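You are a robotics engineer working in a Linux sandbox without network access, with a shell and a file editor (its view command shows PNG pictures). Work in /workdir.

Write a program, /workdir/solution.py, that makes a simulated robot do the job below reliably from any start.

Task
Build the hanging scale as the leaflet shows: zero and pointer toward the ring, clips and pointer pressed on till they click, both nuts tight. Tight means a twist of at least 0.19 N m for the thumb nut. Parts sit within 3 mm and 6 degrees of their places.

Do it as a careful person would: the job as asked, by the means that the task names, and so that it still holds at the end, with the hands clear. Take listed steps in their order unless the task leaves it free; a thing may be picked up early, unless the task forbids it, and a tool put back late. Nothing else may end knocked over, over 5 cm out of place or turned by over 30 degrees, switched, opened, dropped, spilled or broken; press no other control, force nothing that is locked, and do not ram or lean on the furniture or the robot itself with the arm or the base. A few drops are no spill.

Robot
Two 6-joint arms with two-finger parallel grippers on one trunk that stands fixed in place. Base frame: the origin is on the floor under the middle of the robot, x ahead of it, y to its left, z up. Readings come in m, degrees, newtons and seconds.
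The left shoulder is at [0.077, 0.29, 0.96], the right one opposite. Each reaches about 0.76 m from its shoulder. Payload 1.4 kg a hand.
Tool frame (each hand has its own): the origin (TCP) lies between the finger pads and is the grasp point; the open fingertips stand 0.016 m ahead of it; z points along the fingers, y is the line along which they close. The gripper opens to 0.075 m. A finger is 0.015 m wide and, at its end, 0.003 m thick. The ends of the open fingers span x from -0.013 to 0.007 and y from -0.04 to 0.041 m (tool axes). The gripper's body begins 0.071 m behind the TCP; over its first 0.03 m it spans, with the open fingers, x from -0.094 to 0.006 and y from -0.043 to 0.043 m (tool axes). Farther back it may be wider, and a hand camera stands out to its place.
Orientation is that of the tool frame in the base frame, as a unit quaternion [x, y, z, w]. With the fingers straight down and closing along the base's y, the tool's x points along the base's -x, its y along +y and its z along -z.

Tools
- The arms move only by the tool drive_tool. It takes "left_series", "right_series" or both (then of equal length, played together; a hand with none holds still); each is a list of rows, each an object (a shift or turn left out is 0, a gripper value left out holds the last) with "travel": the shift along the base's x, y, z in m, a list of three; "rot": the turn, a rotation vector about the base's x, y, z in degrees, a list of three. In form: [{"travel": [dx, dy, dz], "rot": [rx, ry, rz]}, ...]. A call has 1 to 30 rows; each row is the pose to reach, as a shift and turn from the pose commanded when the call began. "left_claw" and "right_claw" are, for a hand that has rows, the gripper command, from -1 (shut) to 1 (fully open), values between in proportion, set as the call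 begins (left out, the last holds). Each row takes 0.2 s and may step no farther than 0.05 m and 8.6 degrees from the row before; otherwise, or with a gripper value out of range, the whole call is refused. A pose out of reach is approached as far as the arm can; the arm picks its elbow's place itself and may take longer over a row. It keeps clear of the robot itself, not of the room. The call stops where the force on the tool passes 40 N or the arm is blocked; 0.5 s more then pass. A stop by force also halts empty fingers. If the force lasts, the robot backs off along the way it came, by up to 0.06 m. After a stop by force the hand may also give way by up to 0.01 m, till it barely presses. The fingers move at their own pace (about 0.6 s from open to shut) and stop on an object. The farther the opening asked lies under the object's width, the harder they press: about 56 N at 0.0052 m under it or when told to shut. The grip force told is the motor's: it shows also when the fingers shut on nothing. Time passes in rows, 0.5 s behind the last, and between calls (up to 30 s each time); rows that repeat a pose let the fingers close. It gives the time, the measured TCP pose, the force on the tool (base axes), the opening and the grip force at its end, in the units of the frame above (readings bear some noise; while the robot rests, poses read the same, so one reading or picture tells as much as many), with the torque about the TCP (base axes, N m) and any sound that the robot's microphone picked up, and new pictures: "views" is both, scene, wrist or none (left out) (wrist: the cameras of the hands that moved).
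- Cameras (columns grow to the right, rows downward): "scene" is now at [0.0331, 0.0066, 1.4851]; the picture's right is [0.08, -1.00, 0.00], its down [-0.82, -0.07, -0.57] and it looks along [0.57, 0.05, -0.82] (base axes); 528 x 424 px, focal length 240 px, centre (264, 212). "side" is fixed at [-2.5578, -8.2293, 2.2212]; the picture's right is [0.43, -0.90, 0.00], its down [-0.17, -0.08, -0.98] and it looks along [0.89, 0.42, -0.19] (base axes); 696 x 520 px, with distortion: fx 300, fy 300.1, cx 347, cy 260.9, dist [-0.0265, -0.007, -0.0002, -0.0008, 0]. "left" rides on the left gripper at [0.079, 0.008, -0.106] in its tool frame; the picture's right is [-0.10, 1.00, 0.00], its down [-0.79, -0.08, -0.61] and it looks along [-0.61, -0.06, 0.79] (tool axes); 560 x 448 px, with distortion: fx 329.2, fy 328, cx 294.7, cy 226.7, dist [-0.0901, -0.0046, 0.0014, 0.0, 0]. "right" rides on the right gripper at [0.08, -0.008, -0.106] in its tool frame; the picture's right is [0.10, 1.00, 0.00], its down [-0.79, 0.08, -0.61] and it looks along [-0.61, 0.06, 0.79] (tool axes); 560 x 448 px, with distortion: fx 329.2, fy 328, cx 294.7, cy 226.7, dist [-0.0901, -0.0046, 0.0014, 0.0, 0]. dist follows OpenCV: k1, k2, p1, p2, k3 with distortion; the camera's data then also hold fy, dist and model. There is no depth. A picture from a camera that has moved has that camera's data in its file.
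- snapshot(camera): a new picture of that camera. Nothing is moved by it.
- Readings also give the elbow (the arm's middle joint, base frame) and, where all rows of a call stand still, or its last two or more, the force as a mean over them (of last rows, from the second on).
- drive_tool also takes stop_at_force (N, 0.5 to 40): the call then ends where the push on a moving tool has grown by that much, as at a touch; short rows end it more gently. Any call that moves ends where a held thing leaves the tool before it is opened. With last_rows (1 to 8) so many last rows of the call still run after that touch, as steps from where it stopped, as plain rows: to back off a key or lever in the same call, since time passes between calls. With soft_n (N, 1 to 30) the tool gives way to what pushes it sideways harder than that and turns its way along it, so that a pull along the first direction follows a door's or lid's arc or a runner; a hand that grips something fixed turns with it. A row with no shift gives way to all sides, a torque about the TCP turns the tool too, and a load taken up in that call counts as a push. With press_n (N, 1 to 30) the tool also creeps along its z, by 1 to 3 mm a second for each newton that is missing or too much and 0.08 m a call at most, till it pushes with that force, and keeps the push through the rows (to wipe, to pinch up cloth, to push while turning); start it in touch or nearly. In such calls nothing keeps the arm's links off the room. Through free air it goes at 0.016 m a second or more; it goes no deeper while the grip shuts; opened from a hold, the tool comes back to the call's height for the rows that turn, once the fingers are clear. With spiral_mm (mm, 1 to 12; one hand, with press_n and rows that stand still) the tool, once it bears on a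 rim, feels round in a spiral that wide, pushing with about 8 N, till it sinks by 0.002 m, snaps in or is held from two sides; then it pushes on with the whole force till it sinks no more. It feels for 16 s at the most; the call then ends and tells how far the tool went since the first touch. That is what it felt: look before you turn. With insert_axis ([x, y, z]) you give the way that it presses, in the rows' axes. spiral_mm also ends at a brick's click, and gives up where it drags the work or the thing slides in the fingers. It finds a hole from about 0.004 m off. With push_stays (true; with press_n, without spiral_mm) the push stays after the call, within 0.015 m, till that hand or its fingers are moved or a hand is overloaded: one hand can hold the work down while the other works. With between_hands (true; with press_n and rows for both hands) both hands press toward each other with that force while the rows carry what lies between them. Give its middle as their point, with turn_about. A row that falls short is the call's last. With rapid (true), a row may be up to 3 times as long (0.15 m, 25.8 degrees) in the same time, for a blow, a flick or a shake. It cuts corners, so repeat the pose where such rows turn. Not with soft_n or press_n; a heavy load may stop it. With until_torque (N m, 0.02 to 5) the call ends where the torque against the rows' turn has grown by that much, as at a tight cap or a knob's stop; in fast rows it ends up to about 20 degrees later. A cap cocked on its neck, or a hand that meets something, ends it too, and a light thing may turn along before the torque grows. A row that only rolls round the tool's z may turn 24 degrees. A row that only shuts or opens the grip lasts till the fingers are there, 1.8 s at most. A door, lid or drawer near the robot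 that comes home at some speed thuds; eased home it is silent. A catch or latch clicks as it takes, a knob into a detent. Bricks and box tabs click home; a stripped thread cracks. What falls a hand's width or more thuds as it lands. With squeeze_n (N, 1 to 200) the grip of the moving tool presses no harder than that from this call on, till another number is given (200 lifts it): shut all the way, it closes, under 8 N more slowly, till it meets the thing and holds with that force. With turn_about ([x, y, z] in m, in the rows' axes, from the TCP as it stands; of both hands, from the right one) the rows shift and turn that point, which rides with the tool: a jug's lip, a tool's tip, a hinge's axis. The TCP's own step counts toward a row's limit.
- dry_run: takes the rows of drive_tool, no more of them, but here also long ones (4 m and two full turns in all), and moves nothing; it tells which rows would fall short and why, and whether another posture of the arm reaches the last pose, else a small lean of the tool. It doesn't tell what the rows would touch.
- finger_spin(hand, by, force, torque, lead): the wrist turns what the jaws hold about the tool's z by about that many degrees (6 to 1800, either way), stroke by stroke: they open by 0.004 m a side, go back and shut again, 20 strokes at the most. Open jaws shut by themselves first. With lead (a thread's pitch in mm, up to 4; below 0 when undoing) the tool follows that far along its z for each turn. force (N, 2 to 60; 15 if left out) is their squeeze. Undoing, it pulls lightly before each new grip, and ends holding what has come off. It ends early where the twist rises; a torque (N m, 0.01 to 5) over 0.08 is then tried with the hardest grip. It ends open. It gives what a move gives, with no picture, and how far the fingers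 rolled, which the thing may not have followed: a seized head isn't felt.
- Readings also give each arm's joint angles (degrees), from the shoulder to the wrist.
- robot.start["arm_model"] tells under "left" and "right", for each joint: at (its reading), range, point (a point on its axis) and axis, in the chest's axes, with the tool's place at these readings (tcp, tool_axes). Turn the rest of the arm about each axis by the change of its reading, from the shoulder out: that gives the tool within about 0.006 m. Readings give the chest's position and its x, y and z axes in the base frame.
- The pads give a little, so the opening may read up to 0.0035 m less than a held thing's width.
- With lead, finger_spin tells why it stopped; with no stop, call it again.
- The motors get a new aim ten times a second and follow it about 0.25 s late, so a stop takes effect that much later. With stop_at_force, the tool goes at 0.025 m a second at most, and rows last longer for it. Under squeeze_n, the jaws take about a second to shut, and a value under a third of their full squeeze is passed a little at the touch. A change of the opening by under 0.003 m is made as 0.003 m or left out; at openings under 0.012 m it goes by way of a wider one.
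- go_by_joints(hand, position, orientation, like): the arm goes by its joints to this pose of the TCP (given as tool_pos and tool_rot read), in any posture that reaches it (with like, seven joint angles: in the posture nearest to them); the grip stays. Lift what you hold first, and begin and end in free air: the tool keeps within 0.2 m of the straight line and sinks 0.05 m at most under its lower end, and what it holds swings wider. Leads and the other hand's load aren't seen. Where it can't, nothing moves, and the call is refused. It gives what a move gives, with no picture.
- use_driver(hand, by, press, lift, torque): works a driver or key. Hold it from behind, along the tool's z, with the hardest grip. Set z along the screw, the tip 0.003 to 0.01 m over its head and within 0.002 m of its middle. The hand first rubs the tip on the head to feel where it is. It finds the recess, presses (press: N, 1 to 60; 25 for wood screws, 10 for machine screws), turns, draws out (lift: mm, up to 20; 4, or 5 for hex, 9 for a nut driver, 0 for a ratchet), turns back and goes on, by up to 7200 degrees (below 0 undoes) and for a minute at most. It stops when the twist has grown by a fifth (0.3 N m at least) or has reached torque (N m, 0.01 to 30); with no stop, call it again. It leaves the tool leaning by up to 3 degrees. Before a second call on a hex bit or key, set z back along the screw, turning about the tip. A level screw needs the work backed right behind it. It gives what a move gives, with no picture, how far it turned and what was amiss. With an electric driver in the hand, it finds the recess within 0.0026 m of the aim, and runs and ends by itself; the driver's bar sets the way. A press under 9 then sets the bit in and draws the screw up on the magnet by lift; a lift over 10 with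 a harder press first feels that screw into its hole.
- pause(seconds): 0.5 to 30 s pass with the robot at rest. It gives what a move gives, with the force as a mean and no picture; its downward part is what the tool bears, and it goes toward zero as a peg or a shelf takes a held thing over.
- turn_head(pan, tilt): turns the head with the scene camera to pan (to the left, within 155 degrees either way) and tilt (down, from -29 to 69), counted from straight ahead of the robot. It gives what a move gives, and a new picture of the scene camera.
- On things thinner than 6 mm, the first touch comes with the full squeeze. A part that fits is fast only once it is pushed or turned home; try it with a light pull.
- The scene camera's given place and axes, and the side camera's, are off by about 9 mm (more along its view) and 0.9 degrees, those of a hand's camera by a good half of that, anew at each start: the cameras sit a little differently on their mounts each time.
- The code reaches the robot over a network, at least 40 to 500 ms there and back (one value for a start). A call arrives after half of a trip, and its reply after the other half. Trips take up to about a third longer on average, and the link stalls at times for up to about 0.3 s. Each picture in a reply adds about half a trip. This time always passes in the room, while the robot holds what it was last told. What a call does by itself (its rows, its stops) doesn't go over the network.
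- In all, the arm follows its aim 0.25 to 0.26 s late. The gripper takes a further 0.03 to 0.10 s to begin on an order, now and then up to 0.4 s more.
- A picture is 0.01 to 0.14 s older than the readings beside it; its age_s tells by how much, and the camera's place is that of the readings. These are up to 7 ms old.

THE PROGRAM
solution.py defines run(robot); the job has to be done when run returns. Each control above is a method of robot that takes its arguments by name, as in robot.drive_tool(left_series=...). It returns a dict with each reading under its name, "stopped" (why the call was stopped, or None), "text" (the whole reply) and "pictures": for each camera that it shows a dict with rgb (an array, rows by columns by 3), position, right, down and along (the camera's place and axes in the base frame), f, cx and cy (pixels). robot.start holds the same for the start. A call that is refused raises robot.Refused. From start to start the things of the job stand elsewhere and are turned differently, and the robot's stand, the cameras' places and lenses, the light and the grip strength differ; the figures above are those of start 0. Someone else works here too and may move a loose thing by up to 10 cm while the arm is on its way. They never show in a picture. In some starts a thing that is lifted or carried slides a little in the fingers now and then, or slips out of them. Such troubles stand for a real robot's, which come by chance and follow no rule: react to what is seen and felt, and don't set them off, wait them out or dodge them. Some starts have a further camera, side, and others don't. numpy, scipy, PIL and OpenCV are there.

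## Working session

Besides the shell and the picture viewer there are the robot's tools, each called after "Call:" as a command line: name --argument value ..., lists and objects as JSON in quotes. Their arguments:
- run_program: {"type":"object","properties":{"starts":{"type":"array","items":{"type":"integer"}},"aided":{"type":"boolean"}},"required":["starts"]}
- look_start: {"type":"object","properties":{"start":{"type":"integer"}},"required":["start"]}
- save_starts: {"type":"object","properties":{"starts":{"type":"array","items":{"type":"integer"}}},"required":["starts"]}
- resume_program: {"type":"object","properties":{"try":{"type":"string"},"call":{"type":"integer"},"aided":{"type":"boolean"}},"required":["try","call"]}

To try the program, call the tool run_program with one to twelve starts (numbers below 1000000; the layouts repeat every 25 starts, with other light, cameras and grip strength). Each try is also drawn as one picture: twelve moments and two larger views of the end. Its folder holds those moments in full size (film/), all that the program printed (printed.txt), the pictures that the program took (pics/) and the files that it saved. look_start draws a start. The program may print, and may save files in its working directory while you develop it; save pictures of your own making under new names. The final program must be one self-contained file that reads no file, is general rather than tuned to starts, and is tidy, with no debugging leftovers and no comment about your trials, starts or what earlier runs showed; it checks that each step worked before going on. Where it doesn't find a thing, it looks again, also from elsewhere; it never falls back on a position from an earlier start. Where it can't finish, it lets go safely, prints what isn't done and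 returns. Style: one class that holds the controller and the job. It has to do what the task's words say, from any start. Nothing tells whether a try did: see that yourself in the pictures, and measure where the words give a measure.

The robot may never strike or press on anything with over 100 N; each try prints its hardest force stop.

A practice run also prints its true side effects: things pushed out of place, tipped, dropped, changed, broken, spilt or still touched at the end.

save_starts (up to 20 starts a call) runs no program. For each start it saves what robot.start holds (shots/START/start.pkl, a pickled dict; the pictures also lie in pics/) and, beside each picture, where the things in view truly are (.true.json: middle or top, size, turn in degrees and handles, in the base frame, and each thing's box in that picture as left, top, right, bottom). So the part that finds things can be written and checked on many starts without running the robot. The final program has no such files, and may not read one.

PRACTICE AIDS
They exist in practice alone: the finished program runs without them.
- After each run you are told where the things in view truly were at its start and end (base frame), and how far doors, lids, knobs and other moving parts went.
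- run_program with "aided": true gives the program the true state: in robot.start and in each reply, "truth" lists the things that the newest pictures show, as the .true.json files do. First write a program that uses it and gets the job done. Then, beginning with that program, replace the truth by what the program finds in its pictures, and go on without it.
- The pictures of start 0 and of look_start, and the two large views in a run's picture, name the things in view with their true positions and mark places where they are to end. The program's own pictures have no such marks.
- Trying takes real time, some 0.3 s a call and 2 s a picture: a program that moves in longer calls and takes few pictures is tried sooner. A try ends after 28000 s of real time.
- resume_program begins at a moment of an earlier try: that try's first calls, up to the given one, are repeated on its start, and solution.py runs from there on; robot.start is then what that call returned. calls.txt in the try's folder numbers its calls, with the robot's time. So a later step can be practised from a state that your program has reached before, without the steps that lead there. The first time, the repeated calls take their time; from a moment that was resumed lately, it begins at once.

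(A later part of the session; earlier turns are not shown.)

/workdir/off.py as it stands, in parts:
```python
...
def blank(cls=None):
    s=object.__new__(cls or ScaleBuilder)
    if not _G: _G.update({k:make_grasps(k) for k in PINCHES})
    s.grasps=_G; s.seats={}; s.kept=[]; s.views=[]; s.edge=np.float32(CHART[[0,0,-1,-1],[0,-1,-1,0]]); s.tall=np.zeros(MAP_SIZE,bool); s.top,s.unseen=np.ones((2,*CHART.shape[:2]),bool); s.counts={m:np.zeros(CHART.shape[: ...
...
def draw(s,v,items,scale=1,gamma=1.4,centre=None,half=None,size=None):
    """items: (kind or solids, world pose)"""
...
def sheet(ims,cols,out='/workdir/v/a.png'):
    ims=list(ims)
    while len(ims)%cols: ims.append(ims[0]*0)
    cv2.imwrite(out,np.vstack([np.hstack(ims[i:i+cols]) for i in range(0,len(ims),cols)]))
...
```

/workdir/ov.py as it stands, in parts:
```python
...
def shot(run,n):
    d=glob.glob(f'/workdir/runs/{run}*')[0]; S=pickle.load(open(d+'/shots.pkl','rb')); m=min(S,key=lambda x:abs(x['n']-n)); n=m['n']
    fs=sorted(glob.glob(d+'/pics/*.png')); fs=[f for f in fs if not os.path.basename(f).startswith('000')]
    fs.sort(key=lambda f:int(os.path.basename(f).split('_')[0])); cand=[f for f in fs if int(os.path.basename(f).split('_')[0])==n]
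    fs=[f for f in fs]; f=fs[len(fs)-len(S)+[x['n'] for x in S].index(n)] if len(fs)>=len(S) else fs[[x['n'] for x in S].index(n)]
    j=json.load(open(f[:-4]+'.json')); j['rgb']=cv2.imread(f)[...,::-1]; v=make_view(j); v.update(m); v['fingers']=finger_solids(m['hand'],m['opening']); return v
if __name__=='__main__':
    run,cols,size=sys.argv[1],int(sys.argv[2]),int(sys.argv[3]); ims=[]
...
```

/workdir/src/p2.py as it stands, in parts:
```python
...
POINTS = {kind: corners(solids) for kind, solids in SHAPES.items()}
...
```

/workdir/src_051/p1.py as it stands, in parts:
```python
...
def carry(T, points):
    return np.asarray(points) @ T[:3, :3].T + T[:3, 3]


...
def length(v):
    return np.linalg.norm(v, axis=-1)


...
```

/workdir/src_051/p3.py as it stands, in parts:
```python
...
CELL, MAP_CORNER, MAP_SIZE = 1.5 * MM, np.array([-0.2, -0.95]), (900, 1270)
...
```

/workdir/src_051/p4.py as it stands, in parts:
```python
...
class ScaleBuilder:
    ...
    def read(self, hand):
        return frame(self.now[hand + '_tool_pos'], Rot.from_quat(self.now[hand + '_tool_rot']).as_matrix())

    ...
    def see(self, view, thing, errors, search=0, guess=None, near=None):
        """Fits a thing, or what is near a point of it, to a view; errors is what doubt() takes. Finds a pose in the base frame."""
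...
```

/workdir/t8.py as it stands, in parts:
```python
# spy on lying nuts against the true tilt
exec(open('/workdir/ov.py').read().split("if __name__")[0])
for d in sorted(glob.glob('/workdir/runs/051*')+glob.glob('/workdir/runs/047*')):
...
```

```bash
cd /workdir && sed -n 60,316p src/p4.py
```

```text
    def corrected(self, hand, reading):
        return arm_pose(self.root[hand], self.angles(hand, reading) + self.offsets[hand])

    def as_read(self, hand, T):
        return arm_pose(self.given_root[hand], arm_angles(self.root[hand], T)[0] - self.offsets[hand])

    def tool(self, hand):
        return self.corrected(hand, self.read(hand))

    def add(self, kind, T):
        self.things.append(dict(kind=kind, T=T, hand=None, hold=None, seat=None, misses=0, drawn=[], felt=False))
        return self.things[-1]

    def all(self, kind):
        return [thing for thing in self.things if thing['kind'] == kind]

    @property
    def case(self):
        return self.all('case')[0]

    def loose(self):
        return [thing for thing in self.things if thing['kind'] in SEATS and thing['seat'] is None]

    def forget(self, thing):
        self.things = [t for t in self.things if t is not thing]

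    def pose(self, thing):
        if thing['hand']:
            return self.tool(thing['hand']) @ thing['hold']
        return thing['T'] if thing['seat'] is None else self.pose(self.case) @ thing['seat']

    def carried(self, thing):
        return thing['hand'] or thing['seat'] is not None and self.case['hand']

    def terrain(self, without=(), caution=1):
        """The heights of all that stands on the bench; with caution, also of what may stand there."""
        standing = [t for t in self.things if not self.carried(t)
                    and not any(t is w or w['kind'] == 'case' and t['seat'] is not None for w in without)]
        unknown = max([0] + [POINTS[kind][:, 2].max() + 0.008 for kind, n in KIT.items() if len(self.all(kind)) < n])
        H = height_map([(SHAPES[t['kind']], self.pose(t)) for t in standing], self.bench + caution * unknown)
        H[self.tall] = self.bench + caution * 0.25
        return H

    # ------------------------------------------------------------ moving

    def call(self, name, **arguments):
        self.now = getattr(self.robot, name)(**arguments)
        self.heard += ''.join(line for line in self.now['text'].splitlines() if line.startswith('heard'))
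        return self.now

    def strain(self, hand, T):
        """How awkward tool poses are for an arm; inf where it can't take them."""
        q, stretch = arm_angles(self.root[hand], T)
        way, upper, fore, pitch, swing, roll = np.moveaxis(np.degrees(q - self.offsets[hand]), -1, 0)
        wrist, roll = np.abs(fore - pitch - 13.8), np.abs(roll)
        can = (stretch < 0.513) & (upper - fore > 14) & (upper - fore < 145) & (wrist < 85) & (roll < 115)
        ahead = (T[..., 0, :3] @ BULK.T).min(-1) + T[..., 0, 3]  # of the robot's own body
        can &= (np.abs(swing) < 75) & (np.abs(way) < 95) & (ahead > 0.183)
        excess = (stretch - 0.45) / 0.04, (roll - 95) / 18, (wrist - 72) / 12, (0.25 - stretch) / 0.05, (0.205 - ahead) / 0.015
        cost = sum(np.maximum(x, 0) ** 2 for x in excess)
        return np.where(can, cost, np.inf)

    def within_reach(self, hand, T):
        """Poses drawn in toward the shoulder as far as the elbow needs."""
        q = arm_angles(self.root[hand], T)[0]
        lack = np.maximum(14 * DEG - (q[..., 1] - q[..., 2]), 0) / 2
        q[..., 1] += lack
        q[..., 2] -= lack
        return arm_pose(self.root[hand], q)

    def drive(self, hand, path, opening=None, **options):
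        """Leads the tool through true poses. Tells whether it went on to the end."""
        goals = np.array([self.read(hand), *self.as_read(hand, np.array(path))])
        if opening is not None:
            options[hand + '_claw'] = float(np.clip(opening / 0.0375 - 1, -1, 1))
        for i in range(1, len(goals), 30):
            steps = gap(goals[i - 1], goals[i:i + 30])
            rows = [dict(travel=s[:3].tolist(), rot=np.degrees(s[3:]).tolist()) for s in steps]
            if self.call('drive_tool', **{hand + '_series': rows}, **options)['stopped']:
                return False
        return True

    def bear(self, hand, path, point, force):
        """Leads the tool along a path while a point of it pushes with a force. The soft joints get the lead that this takes."""
        q = arm_angles(self.root[hand], np.array([path[0]] * 6 + list(path) + [path[-1]] * 4))[0]
        places = (arm_pose(self.root[hand], q[:, None] + 1e-4 * np.c_[np.zeros(6), CHAIN].T) @ np.r_[point, 1])[..., :3]
        lead = (places[:, 1:] - places[:, :1]) / 1e-4 @ force / STIFFNESS @ CHAIN.T
        share = np.r_[np.arange(1, 7) / 6, np.ones(len(path)), np.arange(3, -1, -1) / 4]
        self.drive(hand, arm_pose(self.root[hand], q + share[:, None] * lead))

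    def straight(self, start, goal, step=0.025):
        x = gap(start, goal)
        n = int(max(length(x[:3]) / step, length(x[3:]) / (5 * DEG))) + 1
        x = np.outer(np.arange(1, n + 1) / n, x)
        return frame(start[:3, 3] + x[:, :3], Rot.from_rotvec(x[:, 3:]).as_matrix() @ start[:3, :3])

    def swing(self, hand, start, goal, step):
        """A path on which all joints turn evenly."""
        a, b = arm_angles(self.root[hand], np.array([start, goal]))[0]
        fine = arm_pose(self.root[hand], np.linspace(a, b, 41))
        x = gap(fine[:-1], fine[1:])
        rows = np.r_[0, np.cumsum(np.maximum(length(x[:, :3]) / step, length(x[:, 3:]) / (6.5 * DEG)))]
        u = np.interp(np.linspace(0, rows[-1], int(rows[-1]) + 2), rows, np.linspace(0, 1, 41))
        return arm_pose(self.root[hand], a + u[:, None] * (b - a))

    def slide_to(self, hand, goal, step=0.025, **options):
        return self.drive(hand, self.within_reach(hand, self.straight(self.tool(hand), goal, step)), **options)

    def settle(self, hand, goal, close=0.5 * MM, tries=4):
        """Goes straight to a pose, and corrects till the readings agree."""
        for _ in range(tries):
            x = gap(self.tool(hand), goal)
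            if length(x[:2]) < close and abs(x[2]) < 1.5 * close and length(x[3:]) < close / 0.06:
                break
            if not self.slide_to(hand, goal):
                raise Mishap('the hand met something, or lost its load')

    def load(self, hand):
        """Points of what a hand carries, in its tool's frame; lowered by as much as they may droop."""
        tool = self.tool(hand)
        loads = [carry(self.pose(t), FLESH[t['kind']]) for t in self.things if self.carried(t) == hand]
        return [carry(inv(tool), p - np.outer(0.1 * length(p[:, :2] - tool[:2, 3]), UP)) for p in loads]

    def travel(self, hand, goal, opening=None):
        """Goes to a pose through free air: up as far as needed, over, and down."""
        H, start, load = cv2.dilate(self.terrain(), disc(8)), self.tool(hand), self.load(hand)
        points = np.vstack([gripper_points(w) for w in {self.opening(hand), opening or self.opening(hand)}] + load)
        step = 0.022 if load else 0.035
        for level in min(start[2, 3], goal[2, 3]) + np.arange(0, 0.2, 0.012):
            a, b = [raised(T, max(0, level - T[2, 3])) for T in (start, goal)]
            over = self.swing(hand, *self.within_reach(hand, np.array([a, b])), step)
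            if clearance(H, self.swing(hand, over[0], over[-1], 0.008), points).min() > 0.014:
                break
        up = self.straight(start, a, step) if a[2, 3] > start[2, 3] + MM else over[:0]
        down = [b, *self.straight(b, goal, step)] if b[2, 3] > goal[2, 3] + MM else []
        if not self.drive(hand, self.within_reach(hand, np.array([*up, *over, *down, goal])), opening):
            self.slide_to(hand, raised(self.tool(hand), 0.03))
            raise Mishap('the arm met something on its way, or lost its load')

    def park(self, hand, lift=0):
        side = np.sign(self.root[hand][1])
        rest = frame(self.root[hand] + (0.17, side * 0.13, lift)) @ turn('z', side * 35) @ DOWN
        if length(gap(self.tool(hand), rest)[:3]) > 0.025:
            self.travel(hand, rest)

    def make_way(self, hand):
        self.park(HANDS[1 - HANDS.index(hand)])

    # ------------------------------------------------------------ looking

    def look(self, hand):
        """A view from a hand's camera, or from the head's if there is no hand."""
        view = make_view(self.robot.snapshot(camera=hand or 'scene')['pictures'][hand or 'scene'])
        view.update(hand=hand)
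        if hand:
            view.update(fingers=finger_solids(hand, self.opening(hand)), reading=view['read'] @ inv(self.given_mount[hand]))
        return view

    def camera(self, view):
        return self.corrected(view['hand'], view['reading']) @ self.mount[view['hand']] if view['hand'] else view['read']

    def scenery(self, view, without=()):
        """All that a view may show, as solids with their poses in the camera's frame. The fingers come first."""
        to_camera = inv(self.camera(view))
        scene = [(view['fingers'], inv(self.mount[view['hand']]))] if view['hand'] else []
        return scene + [(SHAPES[t['kind']], to_camera @ self.pose(t)) for t in self.things if not any(t is w for w in without)]

    def see(self, view, thing, errors, search=0, guess=None, near=None):
        """Fits a thing, or what is near a point of it, to a view; errors is what doubt() takes. Finds a pose in the base frame."""
        kind, C, T = thing['kind'], self.camera(view), self.pose(thing) if guess is None else guess
        seated = [t for t in self.things if t['seat'] is not None] if kind == 'case' else []
        solids = SHAPES[kind] + [s for t in seated for s in moved(SHAPES[t['kind']], t['seat'])]
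        others = self.scenery(view, [thing] + seated)
        if near is not None:
            others.append(([s for s in solids if length(s['centre'] - near) > 0.035], inv(C) @ T))
            solids = [s for s in solids if length(s['centre'] - near) <= 0.035]
        found = fit(view, solids, inv(C) @ T, doubt(T, *errors), others, (8, 5, 3, 2) if search > 10 else (4, 3, 2), search)
        headed = HEADINGS[kind](view, found['T']) if kind == 'clip' or kind in HEADINGS and errors[3] >= 2 else None
        if headed is not None and headed is not found['T']:
            found = fit(view, solids, headed, doubt(T, 1, errors[1] / 2, errors[2] / 2, 2), others, (4, 3, 2))
        return dict(found, seen=found['T'], T=C @ found['T'], headed=headed is not None)

    def vantages(self, hand, target, distance):
        """Tool poses from which a hand's camera sees a point, and their costs."""
        way = target - self.root[hand]
        tools = turn('z', np.degrees(np.arctan2(way[1], way[0]))) @ LOOKS
        tools[:, :3, 3] = target - tools[:, :3, :3] @ (self.mount[hand][:3, 3] + distance * SIGHT)
        cost = self.strain(hand, tools) + 6 * (1 + (tools[:, :3, :3] @ SIGHT)[:, 2])
        tools, cost = tools[np.isfinite(cost)], cost[np.isfinite(cost)]
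        free = clearance(cv2.dilate(self.terrain(), disc(12)), tools, gripper_points(SHUT)) > 0.02
        return tools[free], cost[free]

    def look_at(self, hand, target, distance, unlike=(), novelty=1.5):
        """A view of a point with shut fingers, from a posture unlike those of the given views; None if there is none."""
        tools, cost = self.vantages(hand, np.array(target), distance)
        if not len(tools):
            return None
        earlier = [self.angles(hand, view['reading']) for view in unlike if view['hand'] == hand]
        if earlier:
            q = arm_angles(self.root[hand], tools)[0]
            cost = cost - novelty * length((q[:, None] - earlier) * (2, 2, 2, 2, 2, 1)).min(1)
        self.make_way(hand)
        self.travel(hand, tools[cost.argmin()], SHUT)
        return self.look(hand)

    # ------------------------------------------------------------ learning the errors of the arms and cameras

    def find_fingers(self, view):
        """Tells from the open fingers how a hand's camera truly sits."""
        hand = view['hand']
        given = self.given_mount[hand]
        A = np.kron(np.eye(2), given[:3, :3])
        A[:3, 3:] = np.cross(given[:3, 3], given[:3, :3].T).T
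        spread = A @ np.diag(np.square([0.004, 0.004, 0.005, 0.006, 0.006, 0.006])) @ A.T
        found = max((fit(view, view['fingers'], inv(given), spread, (), (10, 6, 4, 3, 2), 40, frame(UP * z) @ inv(given))
                     for z in (-0.008, 0, 0.008)), key=lambda found: found['share'])
        if found['share'] > 0.65:
            self.finger_fit[hand], self.mount[hand] = found, inv(found['T'])
        return hand in self.finger_fit

    def mark_case(self, height):
        """Begins to use the case, where it stands this high over the bench, as a mark to measure the arms by."""
        self.marks.append(dict(height=height, place=np.r_[self.case['T'][:2, 3], heading(self.case['T']) * DEG]))

    def note_case(self, view, found):
        noise = 4 * found['cov'] + doubt(found['T'], 0.8, 0.8, 0.2, 0.2)
        self.sightings.append(dict(hand=view['hand'], q=self.angles(view['hand'], view['reading']), seen=found['seen'],
                                   weight=np.linalg.inv(np.linalg.cholesky(noise)), mark=len(self.marks) - 1))

    def calibrate(self):
        """Finds the errors of the arms and cameras, the bench's height and the marks that agree with all sightings."""
        side, mark, q, seen, weight = [np.array([HANDS.index(s[k]) if k == 'hand' else s[k] for s in self.sightings])
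                                       for k in ('hand', 'mark', 'q', 'seen', 'weight')]
        given, places = np.array([self.given_root[h] for h in HANDS]), np.array([m['place'] for m in self.marks])
        fingers = np.array([self.finger_fit[h]['T'] for h in HANDS])
        slack = np.array([np.linalg.cholesky(2 * self.finger_fit[h]['cov']) for h in HANDS])
        heights, ahead = np.array([m['height'] for m in self.marks]), arm_angles(np.zeros(3), AHEAD)[0]

        def unpack(x):
            arms, place = x[:30].reshape(2, 15), places + x[31:].reshape(-1, 3) * (0.01, 0.01, 0.05)
            offsets, bench = (arms[:, :6] * JOINT_DOUBT) @ CHAIN.T, self.bench + 0.01 * x[30]
            roots = given + AHEAD[:3, 3] - arm_pose(np.zeros(3), ahead + offsets)[:, :3, 3] + 3 * MM * arms[:, 6:9]
            mounts = inv(fingers @ twist((slack @ arms[:, 9:, None])[..., 0]))
            marks = frame(np.c_[place[:, :2], bench + heights]) @ turn('z', np.degrees(place[:, 2]))
            return offsets, roots, mounts, bench, place, marks

        def misses(x):
            offsets, roots, mounts, _, _, marks = unpack(x)
            miss = untwist(inv(arm_pose(roots[side], q + offsets[side]) @ mounts[side] @ seen) @ marks[mark])
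            miss = (weight @ miss[..., None])[..., 0]
            return np.r_[(miss / (1 + (miss ** 2).mean(1, keepdims=True) / 3) ** 0.4).ravel(), x[:30], x[30:] / 10]

        *arms, self.bench, place, marks = unpack(least_squares(misses, np.zeros(31 + places.size), max_nfev=25).x)
        self.offsets, self.root, self.mount = [dict(zip(HANDS, x)) for x in arms]
        self.case['T'] = marks[-1]
        for m, p in zip(self.marks, place):
            m['place'] = p
```

```bash
cd /workdir && time python t8.py
```

```text
107 
108 . . . . . . . .
109 
110 . . . . . 1028:90/72(0.58 0.90) <<< .
111 99:90/72(0.68 0.96) <<< 102:90/73(0.91 0.93) <<< . .
112 . . .
113 871:90/72(0.59 0.92) <<< 873:90/73(0.78 0.84) <<< 1060:90/73(0.85 0.89) <<< 1064:90/73(0.68 0.90) <<< 1068:90/73(0.78 0.94) <<< 1072:90/73(0.73 0.87) <<< 1076:90/73(0.70 0.90) <<< 1080:90/73(0.83 0.86) <<< 1084:90/73(0.73 0.90) <<< 1088:90/73(0.76 0.90) <<< 1092:90/73(0.77 0.88) <<< 1096:90/73(0.66 0.90) <<< 1100:90/73(0.74 0.88) <<< 1104:90/73(0.80 0.90) <<< 1108:90/73(0.81 0.88) <<< 1112:90/73(0.68 0.86) <<< 1116:90/73(0.75 0.88) <<< 1120:90/73(0.78 0.92) <<<
114 
115 177:90/71(0.69 0.77) <<< . . . . 878:90/72(0.66 0.96) <<< 881:90/73(0.89 1.00) <<<
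116 . . . . . . . . . .
117 818:72/70(0.67 0.99) 820:72/72(0.72 1.00) 838:72/72(0.53 0.76) 840:72/71(0.64 0.78) 855:73/90(0.55 0.44) <<< 861:73/72(0.72 1.00) 863:73/89(0.97 0.97) <<< 1079:72/72(0.50 0.93) 1082:72/72(0.44 0.94) 1102:71/70(0.88 1.00) 1105:71/89(0.84 0.96) <<<
118 . .
119 93:71/90(0.09 0.13) <<< 100:71/71(0.64 0.92) 102:71/73(0.64 0.75) 105:71/89(0.70 0.67) <<< 119:73/72(0.58 0.66) 727:73/72(0.55 0.89) 730:73/72(0.84 0.90) 732:73/89(0.84 0.73) <<< . . . 806:90/72(0.71 0.96) <<< . 826:72/72(0.69 0.91) 828:72/90(0.91 0.86) <<< 1051:71/71(0.70 0.77) 1053:71/90(0.67 0.60) <<< 1091:71/90(0.50 0.50) <<< 1108:71/90(0.40 0.40) <<< 1112:71/90(0.51 0.51) <<< 1119:71/90(0.44 0.44) <<< 1123:71/90(0.53 0.53) <<< 1125:71/89(0.51 0.51) <<< 1142:73/71(0.52 0.61) 1145:73/72(0.90 0.92) 1148:73/89(0.88 0.76) <<<
120 93:90/71(0.73 0.93) <<< 95:90/72(0.74 1.00) <<< . . . 847:90/71(0.76 0.97) <<< .
121 
122 . . . 673:90/72(0.63 1.00) <<< 675:90/73(0.92 0.92) <<< . 826:93/90(0.71 0.43) 840:72/71(0.45 0.70) 842:72/71(0.52 0.98) 844:72/71(0.45 0.91) 863:71/89(0.85 0.83) <<< 865:71/89(0.93 0.67) <<<
123 658:90/72(0.83 0.95) <<< 660:90/72(0.80 0.86) <<< . . 839:90/93(0.62 0.49) . .
124 
125 . .
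127 . . . . . 931:90/72(0.70 0.94) <<< 934:90/74(0.99 1.00) <<<
real	0m21.479s
user	0m19.813s
sys	0m0.585s
```

```bash
cd /workdir && cat > t9.py <<'EOF'
# both hypotheses for lying nuts drawn
exec(open('/workdir/ov.py').read().split("if __name__")[0])
ims=[]
for a in sys.argv[1:]:
    run,n=a.split(':'); v=shot(run,int(n)); m=v; T=[f for f in m['fits'] if f[0]=='nut'][-1][1]
    s=blank(); h=v['hand']; s.mount={h:v['mount']}; s.camera=lambda v:v['camera']; s.look=lambda h:v; s.site=1
    s.things=[dict(kind=k,T=P,hand=None,seat=None) for k,P,hh,se in v['poses']]; t=min([t for t in s.things if t['kind']=='nut'],key=lambda t:length(t['T'][:3,3]-T[:3,3]))
    s.bench=[t for t in s.things if t['kind']=='cradle'][0]['T'][2,3]; s.tall=np.zeros(MAP_SIZE,bool); fs=[]; see=s.see
    def spy(*a,**kw): f=see(*a,**kw); fs.append(f); return f
    s.see=spy; ok=s.spy(h,t,(8,2,1,5),30)
    for f in fs[:2]:
        ims.append(draw(s,v,[('nut',f['T'])],size=300,gamma=1.8)); cv2.putText(ims[-1],'%s %.0f %.2f z%.1f'%(a[-7:],np.degrees(np.arccos(f['T'][2,2])),f['share'],1e3*(carry(f['T'],POINTS['nut'])[:,2].min()-s.bench)),(4,14),0,.5,(0,255,255))
sheet(ims,4)
EOF
python t9.py 047_start111:99 051_start115:878 051_start117:863 051_start117:1105 051_start122:865 051_start120:95
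```

```text
(no output)
```

View /workdir/v/a.png

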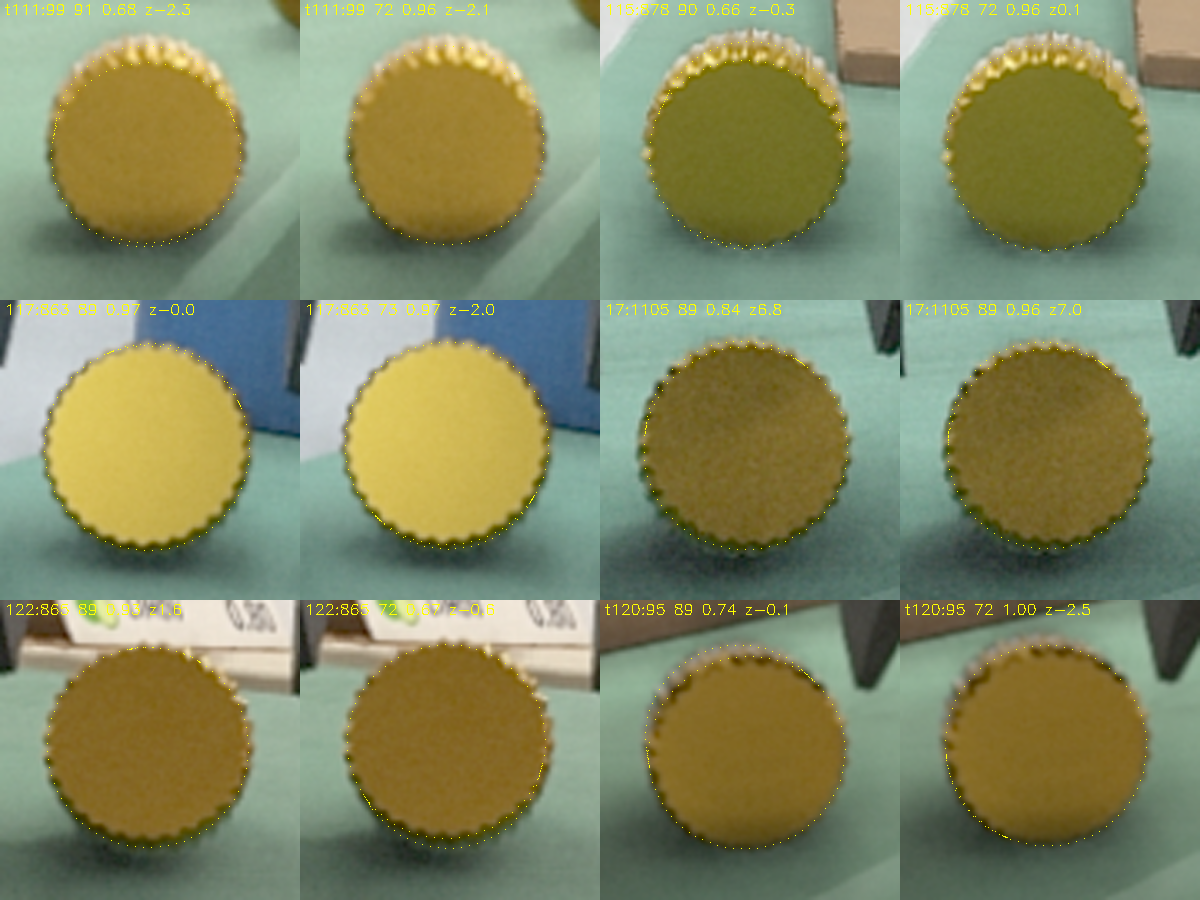

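```bash
cd /workdir && cat src/p5.py
```

```text
    # ------------------------------------------------------------ searching the bench

    def on_bench(self, point, margin):
        inward = cv2.pointPolygonTest(self.edge, (float(point[0]), float(point[1])), True)
        return inward > margin and not self.tall[cells(point[:2])]

    def chart(self, view):
        """Notes what a view shows of the bench: its top, its edge, the leaflet on it, and what has been in sight."""
        p = carry(inv(self.camera(view)), np.c_[CHART.reshape(-1, 2), np.full(CHART[..., 0].size, self.bench)])
        shown = inside(view, p) & (length(p) < (0.65 if view['hand'] else 2))
        if self.scenery(view):
            shown[shown] = ~np.isin(cast(self.scenery(view), unit(p[shown]))[2], [MATERIALS.index('hand'), MATERIALS.index('blue')])
        shown, uv = cv2.erode(shown.reshape(CHART.shape[:2]).astype(np.uint8), disc(1)), project(view, p).reshape(CHART.shape)
        for material, count in self.counts.items():
            count += shown * sample(coloured(view, material).astype(np.float32), uv)
        self.unseen &= ~((shown > 0) & (length(p) < 0.5).reshape(shown.shape))
        green, brown, pale = self.counts.values()
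        top = cv2.morphologyEx(np.uint8(green > 0.5 + 2 * (brown + pale)), cv2.MORPH_OPEN, disc(2))
        if top.any():
            self.edge = cv2.convexHull(np.float32(CHART[top > 0]))
            self.top = cv2.fillConvexPoly(0 * top, cv2.convexHull(cv2.findNonZero(top)), 1) > 0
        tall, white = 0 * top, cv2.morphologyEx(np.uint8(self.top & (pale > 0.5 + green)), cv2.MORPH_CLOSE, disc(2))
        for patch in cv2.findContours(cv2.morphologyEx(white, cv2.MORPH_OPEN, disc(4)), cv2.RETR_EXTERNAL, cv2.CHAIN_APPROX_SIMPLE)[0]:
            if cv2.contourArea(cv2.convexHull(patch)) * (4 * CELL) ** 2 > 0.03:
                cv2.fillConvexPoly(tall, cv2.convexHull(patch), 1)
        self.tall = cv2.resize(tall, MAP_SIZE[::-1], interpolation=cv2.INTER_NEAREST) > 0

    def signs(self, view, material, without):
        """+1 where a view shows a material, -1 where it doesn't, 0 where the fingers or known things of that colour are."""
        mask = coloured(view, material)
        signs, scene = np.where(mask, 1, -1).astype(np.float32), self.scenery(view, without)
        if scene:
            pixels = sparse_pixels(view)
            _, _, met, body = cast(scene, rays_at(view, pixels))
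            like = [MATERIALS.index(m) for m in ([*GREYS, 'glass'] if material in GREYS else [material]) + ['hand']]
            known = (np.isin(met, like) & (body >= 0)).reshape(pixels.shape[:2]).astype(np.uint8)
            signs[cv2.resize(cv2.dilate(known, disc(1)), mask.shape[::-1], interpolation=cv2.INTER_NEAREST) > 0] = 0
        return signs

    def inland(self, view):
        """For each pixel, how far from the bench's edge it looks; 0 beyond that, where the floor may pass for a dull part."""
        C, pixels = self.camera(view), sparse_pixels(view)
        rays = rays_at(view, pixels) @ C[:3, :3].T
        points = C[:3, 3] + rays * (self.bench - C[2, 3]) / np.minimum(rays[:, 2:], -0.01)
        return cv2.resize(self.inward()[square(points)].reshape(pixels.shape[:2]), view['rgb'].shape[1::-1])

    def spot(self, view, kind, ground, without=()):
        """Likely parts of a kind in a view, best first: a score and possible poses. ground: the heights they may lie on."""
        material = MATERIALS[SHAPES[kind][0]['material']]
        signs, depth = self.signs(view, material, without), self.inland(view) if material in DULL else 1
        signs *= depth > 0
        blobs = cv2.morphologyEx(np.uint8((signs > 0) & (depth > 0.012)), cv2.MORPH_OPEN, disc(1))
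        _, _, boxes, centres = cv2.connectedComponentsWithStats(blobs)
        C, poses, found = self.camera(view), rests(kind, 15 if kind in ROUND else 90 if kind == 'dial' else 7.5), []
        to_camera, feet = inv(C), FLESH[kind] if kind == 'bridge' else (POINTS[kind] + MIDDLE[kind]) / 2

        def laid(i, pixel, floor):
            ray = C[:3, :3] @ rays_at(view, pixel)[0]
            point = C[:3, 3] + ray * (floor + middle(kind, poses[i])[2] - C[2, 3]) / min(ray[2], -0.05)
            return frame((*point[:2], floor)) @ poses[i]

        def support(i, pixel, floor):
            for _ in range(2):
                floor = np.percentile(ground[cells(carry(laid(i, pixel, floor), feet)[:, :2])], 95 if kind == 'bridge' else 70)
            return floor

        for (x, y, w, h, area), centre in zip(boxes[1:], centres[1:]):
            if area < 30:
                continue
            hollow = kind == 'cover'  # a ring's match overshoots while its distance is wrong, so it gets shorter steps
            centre = np.array([x + w / 2, y + h / 2]) if hollow else centre
            floor = support(0, centre, self.bench)
            place = middle(kind, laid(0, centre, floor))
            if view['hand'] and length(place - C[:3, 3]) > 0.6 or not self.on_bench(place, -0.012) or self.reaches(place[:2]).min() > 0.88:
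                continue
            if not 0.4 < area / max((stencil(view, kind, to_camera @ laid(0, centre, floor))[0] > 0).sum(), 1) < 4:
                continue
            tried, size = [(0, centre, i) for i in range(len(poses))], max(w, h)
            for part, keep in [(5, 24), (8, 12), (8, 12), (12, 8), (20, 4)] if hollow else [(3, 12 if size > 100 else 6), (8, 4), (20, 4)]:
                matches = [match(view, signs, kind, to_camera @ laid(i, pixel, floor), size // part + 4) for _, pixel, i in tried]
                tried = [(score, at + 0.45 * hollow * (pixel - at), i) for (score, at), (_, pixel, i) in zip(matches, tried)]
                tried.sort(key=lambda t: -t[0])
                tried = [t for n, t in enumerate(tried) if n < keep or kind in ROUND and t[2] < 2]
            if tried[0][0] > 0.4:
                near = [t for t in tried if t[0] > tried[0][0] - 0.2] if kind in ROUND else tried[:1]
                found.append((tried[0][0], [laid(i, pixel, support(i, pixel, floor)) for _, pixel, i in near]))
        return sorted(found, key=lambda f: -f[0])

    def ground(self, without=()):
        """The heights of what loose parts may lie on."""
        return self.terrain(self.loose() + [self.case] * (self.site is None) + list(without), 0)

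    def confirm(self, view, thing, poses, ground):
        """The best fit of a part that lies about in one of these poses, flat on the bench or on something else."""
        kind, fits = thing['kind'], []
        for T in poses:
            heights = ground[cells(carry(T, MIDDLE[kind] + 1.3 * (POINTS[kind] - MIDDLE[kind]))[:, :2])]
            fits.append(self.see(view, thing, (4, 2, 1.5, 5) if np.ptp(heights) < MM or kind == 'board' else (5, 5, 12, 8), 6, T))
        found = max(fits, key=lambda found: found['count'] * (2 - 1 / max(found['share'], 0.1)) + 5 * (found['T'][2, 2] > 0.9))
        return found if found['headed'] or kind not in HEADINGS else dict(found, share=0)

    def detect(self, kind, view):
        """Adds the missing parts of a kind that a view shows clearly. Gives the places that are worth a closer look."""
        ground, hints = self.ground(), []
        for score, poses in self.spot(view, kind, ground):
            place = middle(kind, poses[0])
            near = length(place - self.camera(view)[:3, 3]) < close_range(kind) + (0.06 if kind in ROUND else 0.1)
            if score > 0.62 and near and len(self.all(kind)) < KIT[kind] and not self.known(kind, place, 0.014):
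                found = self.confirm(view, dict(kind=kind), poses, ground)
                if found['share'] > 0.5 and score + found['share'] > 1.4:
                    self.add(kind, found['T'])
            hints.append((score, place))
        return hints

    def known(self, kind, point, radius):
        return any(length(point - middle(kind, self.pose(t))) < radius for t in self.all(kind))

    def glance(self, point, distance):
        """A view of a point on the bench by the nearer hand, from a new side; None if it is out of sight."""
        hand = min(HANDS, key=lambda hand: length(point - self.root[hand]))
        before = [view for view in self.views if length(view.get('target', 9) - point) < 0.05]
        view = self.look_at(hand, point, distance, before, 5)
        self.unseen &= length(CHART - point[:2]) > 0.04
        if view:
            self.views.append(dict(view, target=point))
            self.chart(self.views[-1])
            return self.views[-1]

    def blind_spot(self):
        """The middle of the largest patch of the bench in reach that hasn't been in sight, and how large it is (0 to 1)."""
        reach = np.min([length(CHART - self.root[hand][:2]) for hand in HANDS], 0) < 0.77
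        blind = self.unseen & self.top & reach & ~self.tall[cells(CHART)]
        amount = cv2.GaussianBlur(np.float32(blind), (0, 0), 11) * cv2.erode(np.uint8(blind), disc(1))
        return np.r_[CHART.reshape(-1, 2)[amount.argmax()], self.bench], amount.max()

    def find(self, kind):
        """Looks about till all parts of a kind are known: first where something like them showed, then where nothing has."""
        views, hints, tried, rounds = list(self.views), [], [], 0
        while len(self.all(kind)) < KIT[kind]:
            hints = [(score, p) for score, p in hints if not self.known(kind, p, 0.03)
                     and sum(length(p - q) < 0.03 for q in tried) < 1 + (score > 0.7) + rounds]
            (score, hint), (point, amount) = max(hints, key=lambda h: h[0], default=(0, None)), self.blind_spot()
            if score > 0.8 or not views and hints and (score > 0.55 or amount < 0.1):
                views.append(self.glance(hint, close_range(kind)))
                tried.append(hint)
            elif not views and amount > 0.01:
                views.append(self.glance(point, 0.27))
            elif not views and rounds < 2:
                rounds, self.unseen[:] = rounds + 1, True
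                if self.site is not None:
                    self.seek_case()
            elif not views:
                raise RuntimeError(f'no {kind} found')
            view = views.pop() if views else None
            hints += self.detect(kind, view) if view else []

    def find_case(self):
        """Finds the case in its cradle roughly, with the head's camera or else with a hand's."""
        ground = np.full(MAP_SIZE, self.bench + CRADLE)
        for pan, tilt, y in ((0, 50, None), (0, 42, None), (0, 0, 0.1), (0, 0, -0.1), (25, 48, None), (-25, 48, None), (0, 0, 0.3)):
            if y is None:
                self.call('turn_head', pan=pan, tilt=tilt)
                view = self.look(None)
                self.chart(view)
            else:
                view = self.glance(np.array([0.58, y, self.bench]), 0.38)
            found = self.spot(view, 'case', ground) if view else []
            if found and found[0][0] > 0.6:
                self.add('case', found[0][1][0])
                self.add('cradle', None)['seat'] = frame(-CRADLE * UP)
                return
        raise RuntimeError('no case found')

    def measure_arm(self, hand, count):
        """Looks at the case from several postures of an arm and calibrates by them."""
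        views = []
        for distance in (0.3, 0.22, 0.34, 0.25) * 3:
            view = self.look_at(hand, carry(self.case['T'], (0, 0, 0.03)), distance, views, 4)
            if view is None:
                continue
            views.append(view)
            found = self.see(view, self.case, (8, 8, 2, 2), 25)
            for spin in (0, 7, -7, 0) if sum(s['hand'] == hand for s in self.sightings) < 2 else ():
                again = self.see(view, self.case, (25, 25, 6, 8), 60, found['T'] @ turn('z', spin))
                found = max(found, again, key=lambda found: found['share'])
            if found['share'] > 0.55 and found['count'] > 200:
                self.note_case(view, found)
                self.calibrate()
                count -= 1
            if count == 0:
                break
        return views

    def face_case(self, views):
        """Tells the ring's side of the case from the hook's by its two pins, which stand at unlike distances."""
        votes = np.zeros(2)
        for view in views:
            seen = self.see(view, self.case, (3, 3, 1, 1), 6)['seen']
            for k, T in enumerate(seen @ turn('z', [0, 180])):
                rest = [(SHAPES['case'][:4] + SHAPES['case'][6:], T)] + self.scenery(view, [self.case])
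                votes[k] += fit(view, SHAPES['case'][4:6], T, doubt(T, 0.3, 0.3, 0.1, 0.1), rest, (2,), spacing=1.0)['count']
        if votes[1] > votes[0]:
            self.marks[-1]['place'][2] += np.pi
            for sighting in self.sightings:
                sighting['seen'] = sighting['seen'] @ turn('z', 180)
            self.calibrate()
        return votes

    def place_board(self):
        """Lays the board flat on the bench, with its outer pin under the pinion if that stands there: its ends seldom both show."""
        board, foot = self.all('board')[0], self.all('pinion')[0]['T'][:3, 3]
        poses = frame((*board['T'][:2, 3], self.bench)) @ turn('z', heading(board['T']) + np.array([0, 180]))
        board['T'] = min(poses, key=lambda T: length(carry(T, PEG) - foot))
        miss = carry(inv(board['T']), foot) - PEG
        if abs(miss[0]) < 0.06 and abs(miss[1]) < 0.015:
            board['T'] = board['T'] @ frame(miss * (1, 0, 0))

    def note_bare(self):
        """Notes where nothing but the job's things is on the bench."""
        ours = cv2.dilate(np.uint8(self.terrain()[cells(CHART)] > self.bench + MM), disc(4))
        self.bare = cv2.morphologyEx(ours | (self.counts['bench'] > 0.5) | ~self.top, cv2.MORPH_CLOSE, disc(2)) > 0

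    def survey(self):
        """Measures the cameras and the arms, and finds every part."""
        for hand in HANDS:
            for lift in (0, 0.03, -0.03, 0.06):
                self.park(hand, lift)
                if self.find_fingers(self.look(hand)):
                    break
            else:
                raise RuntimeError(f'the {hand} fingers were not made out')
        self.find_case()
        self.mark_case(CRADLE)
        for hand in HANDS:
            self.views += self.measure_arm(hand, 7)
        if min(sum(s['hand'] == hand for s in self.sightings) for hand in HANDS) < 3:
            raise RuntimeError('the case was not made out')
        self.face_case(self.views)
        self.home = self.case['T']
        self.all('cradle')[0].update(T=raised(self.home, -CRADLE), seat=None)
        for view in self.views:
            self.chart(view)
        while self.blind_spot()[1] > 0.45:
            self.glance(self.blind_spot()[0], 0.36)
        for kind in KIT:
            self.find(kind)
            if kind == 'pinion':
                self.place_board()
        self.views = []
        self.note_bare()
```

```bash
cd /workdir && sed -n '/^def edges/,$p' src/p1.py; cat off.py
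```

```text
def edges(view, solids, T, others, spacing=3.0):
    """The edges of a body that should show in a view, with the change of colour to be expected across each."""
    P, W = outline(solids, inv(T)[:3, 3], spacing * length(T[:3, 3]) / view['K'][0, 0])
    scene = [(solids, T)] + [([s for s in body if MATERIALS[s['material']] != 'glass'], pose) for body, pose in others]
    p = carry(T, P)
    keep = np.flatnonzero(inside(view, p))
    keep = keep[cast(scene, unit(p[keep]))[0] > length(p[keep]) - 0.5 * MM]
    if len(keep) < 10:
        return None
    uv = project(view, p[keep])
    across = unit(project(view, carry(T, P[keep] + 1e-4 * W[keep])) - uv)[:, ::-1] * (1, -1)
    _, normal, material, body = cast(scene, rays_at(view, np.vstack([uv - 1.2 * across, uv + 1.2 * across])))
    shade = np.where(body < 0, 1.0, 0.62 + 0.38 * np.maximum(normal @ view['read'][2, :3], -0.3))
    tone = (np.log(ALBEDO[material] * shade[:, None] * 0.8 + 25) @ HUE_FIRST).reshape(2, -1, 3)
    size = length(tone[1] - tone[0])
    own, change = body.reshape(2, -1) == 0, unit(tone[1] - tone[0])
    fold = np.equal(*material.reshape(2, -1))
    good = (size > 0.15) & own.any(0) & ~(fold & (material[:len(fold)] == MATERIALS.index('black')))
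    if good.sum() < 10:
        return None
    e = dict(P=P[keep], W=W[keep], change=change, size=size, across=across, fold=fold,
             growth=np.c_[1.0 * own[0] - own[1], np.tanh(change.sum(1) * 2)])
    return {name: values[good] for name, values in e.items()}


def find_edges(view, e, T, reach):
    """Where each expected edge lies in the picture: its normal, its offset along that (px), and its strength."""
    uv = project(view, carry(T, e['P']))
    across = unit(project(view, carry(T, e['P'] + 1e-4 * e['W'])) - uv)[:, ::-1] * (1, -1)
    s = np.arange(-reach - 1, reach + 1.01, 0.5)
    line, along = uv[:, None] + s[None, :, None] * across[:, None], across[:, None, ::-1] * (1, -1)
    profile = np.einsum('nsc,nc->ns', sum(sample(tones(view), line + k * along) for k in (-1, 0, 1)) / 3, e['change'])
    slope, s = profile[:, 2:] - profile[:, :-2], s[1:-1]
    slope = np.where(e['fold'][:, None], np.maximum(slope, -0.7 * slope), slope)
    mid = slope[:, 1:-1]
    peak = (mid >= slope[:, :-2]) & (mid > slope[:, 2:]) & (mid > 0.012)
    merit = peak * np.minimum(mid, 0.25 * e['size'][:, None]) * np.exp(-0.5 * (s[1:-1] / (0.7 * reach)) ** 2)
    i, n = merit.argmax(1) + 1, np.arange(len(uv))
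    a, b, c = slope[n, i - 1], slope[n, i], slope[n, i + 1]
    offset = s[i] + 0.25 * np.clip((a - c) / np.minimum(a - 2 * b + c, -1e-9), -1, 1)
    return across, offset, np.where(merit.max(1) > 0, b, 0)


def pose_rates(view, P, T, across):
    """How far each edge point moves along its normal (px) for a shift and a turn of the body in its own axes."""
    p = carry(T, P)
    uv = project(view, p)
    g = np.stack([((project(view, p + 1e-5 * T[:3, k]) - uv) * across).sum(1) / 1e-5 for k in range(3)], 1)
    return np.hstack([g, np.cross(P, g)])


def slide(view, e, T, reach):
    """Shifts a body in the picture, by up to reach px, to where its edges show best. Gives the pose and its merit."""
    uv = project(view, carry(T, e['P']))
    pick = slice(None, None, max(1, len(uv) // 200))
    (gx, gy), n = slopes(view), 2 * reach + 1
    total, most = np.zeros((n, n), np.float32), 0.04 + 0.05 * e['size'][pick]
    first = np.rint(uv[pick]).astype(int) + 64 - reach
    for (u, v), (nx, ny), change, cap in zip(first, e['across'][pick], e['change'][pick], most):
        total += np.clip(gx[v:v + n, u:u + n] @ np.float32(nx * change) + gy[v:v + n, u:u + n] @ np.float32(ny * change), -0.03, cap)
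    dv, du = np.array(np.unravel_index(total.argmax(), total.shape)) - reach
    a, b = rays_at(view, [uv.mean(0), uv.mean(0) + (du, dv)])
    return frame(rot=Rot.from_rotvec(np.cross(a, b)).as_matrix()) @ T, total.max() / most.sum()


def fit(view, solids, T0, spread, others=(), reaches=(5, 3, 2), search=0, start=None, spacing=3.0):
    """The pose of a body in the camera's frame from its edges, given a guess T0 with the covariance spread.

    Blur makes outlines and bright faces grow or shrink a little, so two such amounts are fitted along with the pose.
    share is the part of the expected edges that was found in place."""
    prior, T = block_diag(np.linalg.inv(spread), np.eye(2) / 0.4 ** 2), T0 if start is None else start
    lost = dict(T=T0, share=0.0, count=0, cov=spread)
    if search:
        e = edges(view, solids, T, others, spacing)
        if e is None:
            return lost
        T = slide(view, e, T, search)[0]
    for reach in reaches:
        e = edges(view, solids, T, others, spacing)
        if e is None:
            return lost
        for _ in range(2):
            across, offset, strength = find_edges(view, e, T, reach)
            J = np.c_[pose_rates(view, e['P'], T, across), e['growth']]
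            x, off = np.zeros(8), np.r_[untwist(inv(T0) @ T), 0, 0]
            for _ in range(4):
                miss = offset - J @ x
                w = np.minimum(strength / 0.08, 1) / (1 + (miss / (0.25 * reach)) ** 2) ** 2 / (0.4 * reach) ** 2
                H = J.T @ (w[:, None] * J) + prior
                x = np.linalg.solve(H, J.T @ (w * offset) - prior @ off)
            T = T @ twist(x[:6])
    good = (strength > 0.025) & (np.abs(miss) < 1.0)
    return dict(T=T, share=np.average(good, weights=np.minimum(e['size'], 0.8)), count=int(good.sum()), cov=np.linalg.inv(H)[:6, :6])

import os,glob,json,sys
_cwd=os.getcwd()
exec(''.join(open(f).read() for f in sorted(glob.glob('/workdir/src/p*.py')))+open('/workdir/src/dbg.py').read().replace("open('log.txt', 'w')","sys.stdout"))
def unpack(v):
    v=dict(v); rgb=cv2.imdecode(v['rgb'],-1); R=v['read']
    w=make_view(dict(f=v['K'][0,0],fy=v['K'][1,1],cx=v['K'][0,2],cy=v['K'][1,2],dist=v['dist'],rgb=rgb,position=R[:3,3],right=R[:3,0],down=R[:3,1],along=R[:3,2]))
    return dict(v,**w,fingers=v['hand'] and finger_solids(v['hand'],v['opening']))
_G={}
def blank(cls=None):
    s=object.__new__(cls or ScaleBuilder)
    if not _G: _G.update({k:make_grasps(k) for k in PINCHES})
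    s.grasps=_G; s.seats={}; s.kept=[]; s.views=[]; s.edge=np.float32(CHART[[0,0,-1,-1],[0,-1,-1,0]]); s.tall=np.zeros(MAP_SIZE,bool); s.top,s.unseen=np.ones((2,*CHART.shape[:2]),bool); s.counts={m:np.zeros(CHART.shape[:2]) for m in('bench','wood','paper')}; return s
def survey(run,views=True):
    d=pickle.load(open(f'/workdir/runs/{run}/survey.pkl','rb')); s=blank(); s.__dict__.update(d['state'])
    if 'given_root' not in d['state']:
        s.given_root=dict(s.root)
        if s.sightings: s.calibrate(); s.calibrate()
    if views: s.views=[dict(unpack(v),n=i) for i,v in enumerate(d['views'])]
    return s
def truth(start):
    out=[]
    for f in glob.glob(f'/workdir/shots/{start%25}/pics/*.true.json')+glob.glob(f'/workdir/extra/{start%25}.json'):
        d=json.load(open(f))
        for t in d['things'] if isinstance(d,dict) else d:
            if not any(u['name']==t['name'] and u['centre']==t['centre'] for u in out): out.append(t)
    return out
def draw(s,v,items,scale=1,gamma=1.4,centre=None,half=None,size=None):
    """items: (kind or solids, world pose)"""
    im=(255*(v['rgb'][...,::-1]/255.)**(1/gamma)).astype(np.uint8); Ci=inv(v['camera'] if 'camera' in v else s.camera(v)); pts=[]
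    items=[(SHAPES[k] if isinstance(k,str) else k,Ci@T) for k,T in items]
    for k,(solids,T) in enumerate(items):
        e=edges(v,solids,T,[it for j,it in enumerate(items) if j!=k]+[(v['fingers'],inv(s.mount[v['hand']]))],2.)
        pts.append(project(v,carry(T,e['P'])) if e else np.zeros((0,2)))
    x0=y0=0
    if size:
        if centre is None:
            p=pts[0] if len(pts[0]) else np.array([[0,0],[560,448]]); centre=(p.max(0)+p.min(0))/2; half=half or int((p.max(0)-p.min(0)).max()/2+15)
        x0,y0=int(centre[0])-half,int(centre[1])-half
        im=cv2.copyMakeBorder(im,400,400,400,400,0)[y0+400:y0+400+2*half,x0+400:x0+400+2*half]; scale=size/(2*half)
        im=cv2.resize(im,(size,size),interpolation=cv2.INTER_CUBIC)
    else: im=cv2.resize(im,None,fx=scale,fy=scale,interpolation=cv2.INTER_CUBIC if scale>=1 else cv2.INTER_AREA)
    for k,uv in enumerate(pts):
        for u in ((uv-(x0,y0)+0.5)*scale-0.5).round().astype(int):
            if 0<=u[0]<im.shape[1] and 0<=u[1]<im.shape[0]: im[u[1],u[0]]=[(0,255,255),(255,0,255),(0,0,255),(255,255,0)][min(k,1+k%3)]
    return im[::-1,::-1].copy()
def sheet(ims,cols,out='/workdir/v/a.png'):
    ims=list(ims)
    while len(ims)%cols: ims.append(ims[0]*0)
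    cv2.imwrite(out,np.vstack([np.hstack(ims[i:i+cols]) for i in range(0,len(ims),cols)]))
def ortho(s,v,z,x0,x1,y0,y1,res,T=np.eye(4)):
    xs=np.arange(x1,x0,-res); ys=np.arange(y1,y0,-res); X,Y=np.meshgrid(xs,ys,indexing='ij')
    p=carry(inv(s.camera(v))@T,np.stack([X,Y,0*X+z],-1)); im=sample(v['rgb'],project(v,p))*inside(v,p,0)[...,None]
    im=(255*(im[...,::-1]/255.)**(1/1.4)).astype(np.uint8).copy(); return im
def gridlines(im,x0,x1,y0,y1,res,step):
    for x in np.arange(np.ceil(x0/step)*step,x1,step):
        i=int(round((x1-x)/res)); im[min(i,len(im)-1),::3]=255; cv2.putText(im,'%d'%round(x*1e3),(0,i),0,.35,(0,255,255))
    for y in np.arange(np.ceil(y0/step)*step,y1,step):
        j=int(round((y1-y)/res)); im[::3,min(j,im.shape[1]-1)]=255; cv2.putText(im,'%d'%round(y*1e3),(j,10),0,.35,(0,255,255))
    return im
def mapimg(s,scale=.4):
    H=height_map([(SHAPES[t['kind']],s.pose(t)) for t in s.things],s.bench); im=np.stack([np.clip((H-s.bench)*3000+(H>s.bench+1e-4)*90,0,255)]*3,-1).astype(np.uint8)
    up=lambda m,k: cv2.resize(np.uint8(m)*k,MAP_SIZE[::-1],interpolation=cv2.INTER_NEAREST)
    im[...,1]|=up(s.counts['bench']>.5,60); im[...,2]|=up(s.counts['paper']>.5+s.counts['bench'],100); im[...,0]|=np.uint8(s.tall)*150
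    cv2.polylines(im,[((s.edge[:,0]-MAP_CORNER)/CELL)[:,::-1].astype(np.int32)],True,(0,255,255),2)
    return cv2.resize(im[250:,:][::-1,::-1],None,fx=scale,fy=scale,interpolation=cv2.INTER_AREA)

EXTRA={4:(.70,.04),7:(.569,.222),18:(.65,.235)}
def synth(start):
    """planner state from the truth"""
    s=survey('016_start0',False); TT=truth(start); s.things=[]; s.bench=.74
    for h in HANDS: s.root[h]=s.given_root[h]; s.offsets[h]=np.zeros(6)
    pin=[t for t in TT if t['name']=='brass pinion'][0]['centre']; C=frame((pin[0]+.105,pin[1]-.195,.758))@turn('z',-90)
    s.add('case',C); s.add('cradle',raised(C,-.018)); s.add('board',frame((-.135,.303,-.018))@C); s.home=C
    for t in TT:
        k=NAMES.get(t['name'])
        if k and k!='case':
            T=true_pose(t)
            if k=='nut' and t['centre'][2]<.763: T=frame(t['centre'])@turn('z',t['yaw']-90)@turn('x',90)@frame((0,0,-.0165))
            if k not in('bridge','nut','pinion') and T[2,3]<.744: T[2,3]=.74
            s.add(k,T)
    if start%25 in EXTRA and len(s.all('clip'))<2: s.add('clip',frame((*EXTRA[start%25],.74)))
    s.top=(CHART[...,0]>C[0,3]-.245)&(CHART[...,0]<C[0,3]+.55)&(np.abs(CHART[...,1]-C[1,3])<.72)
    X,Y=np.meshgrid(np.arange(MAP_SIZE[0])*CELL+MAP_CORNER[0],np.arange(MAP_SIZE[1])*CELL+MAP_CORNER[1],indexing='ij')
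    s.tall=(X>C[0,3]+.24)&(np.abs(Y-C[1,3]+.05)<.2); s.edge=cv2.convexHull(np.float32(CHART[s.top])); s.counts={'bench':s.top*1.,'wood':s.top*0.,'paper':s.top*0.}
    return s
```

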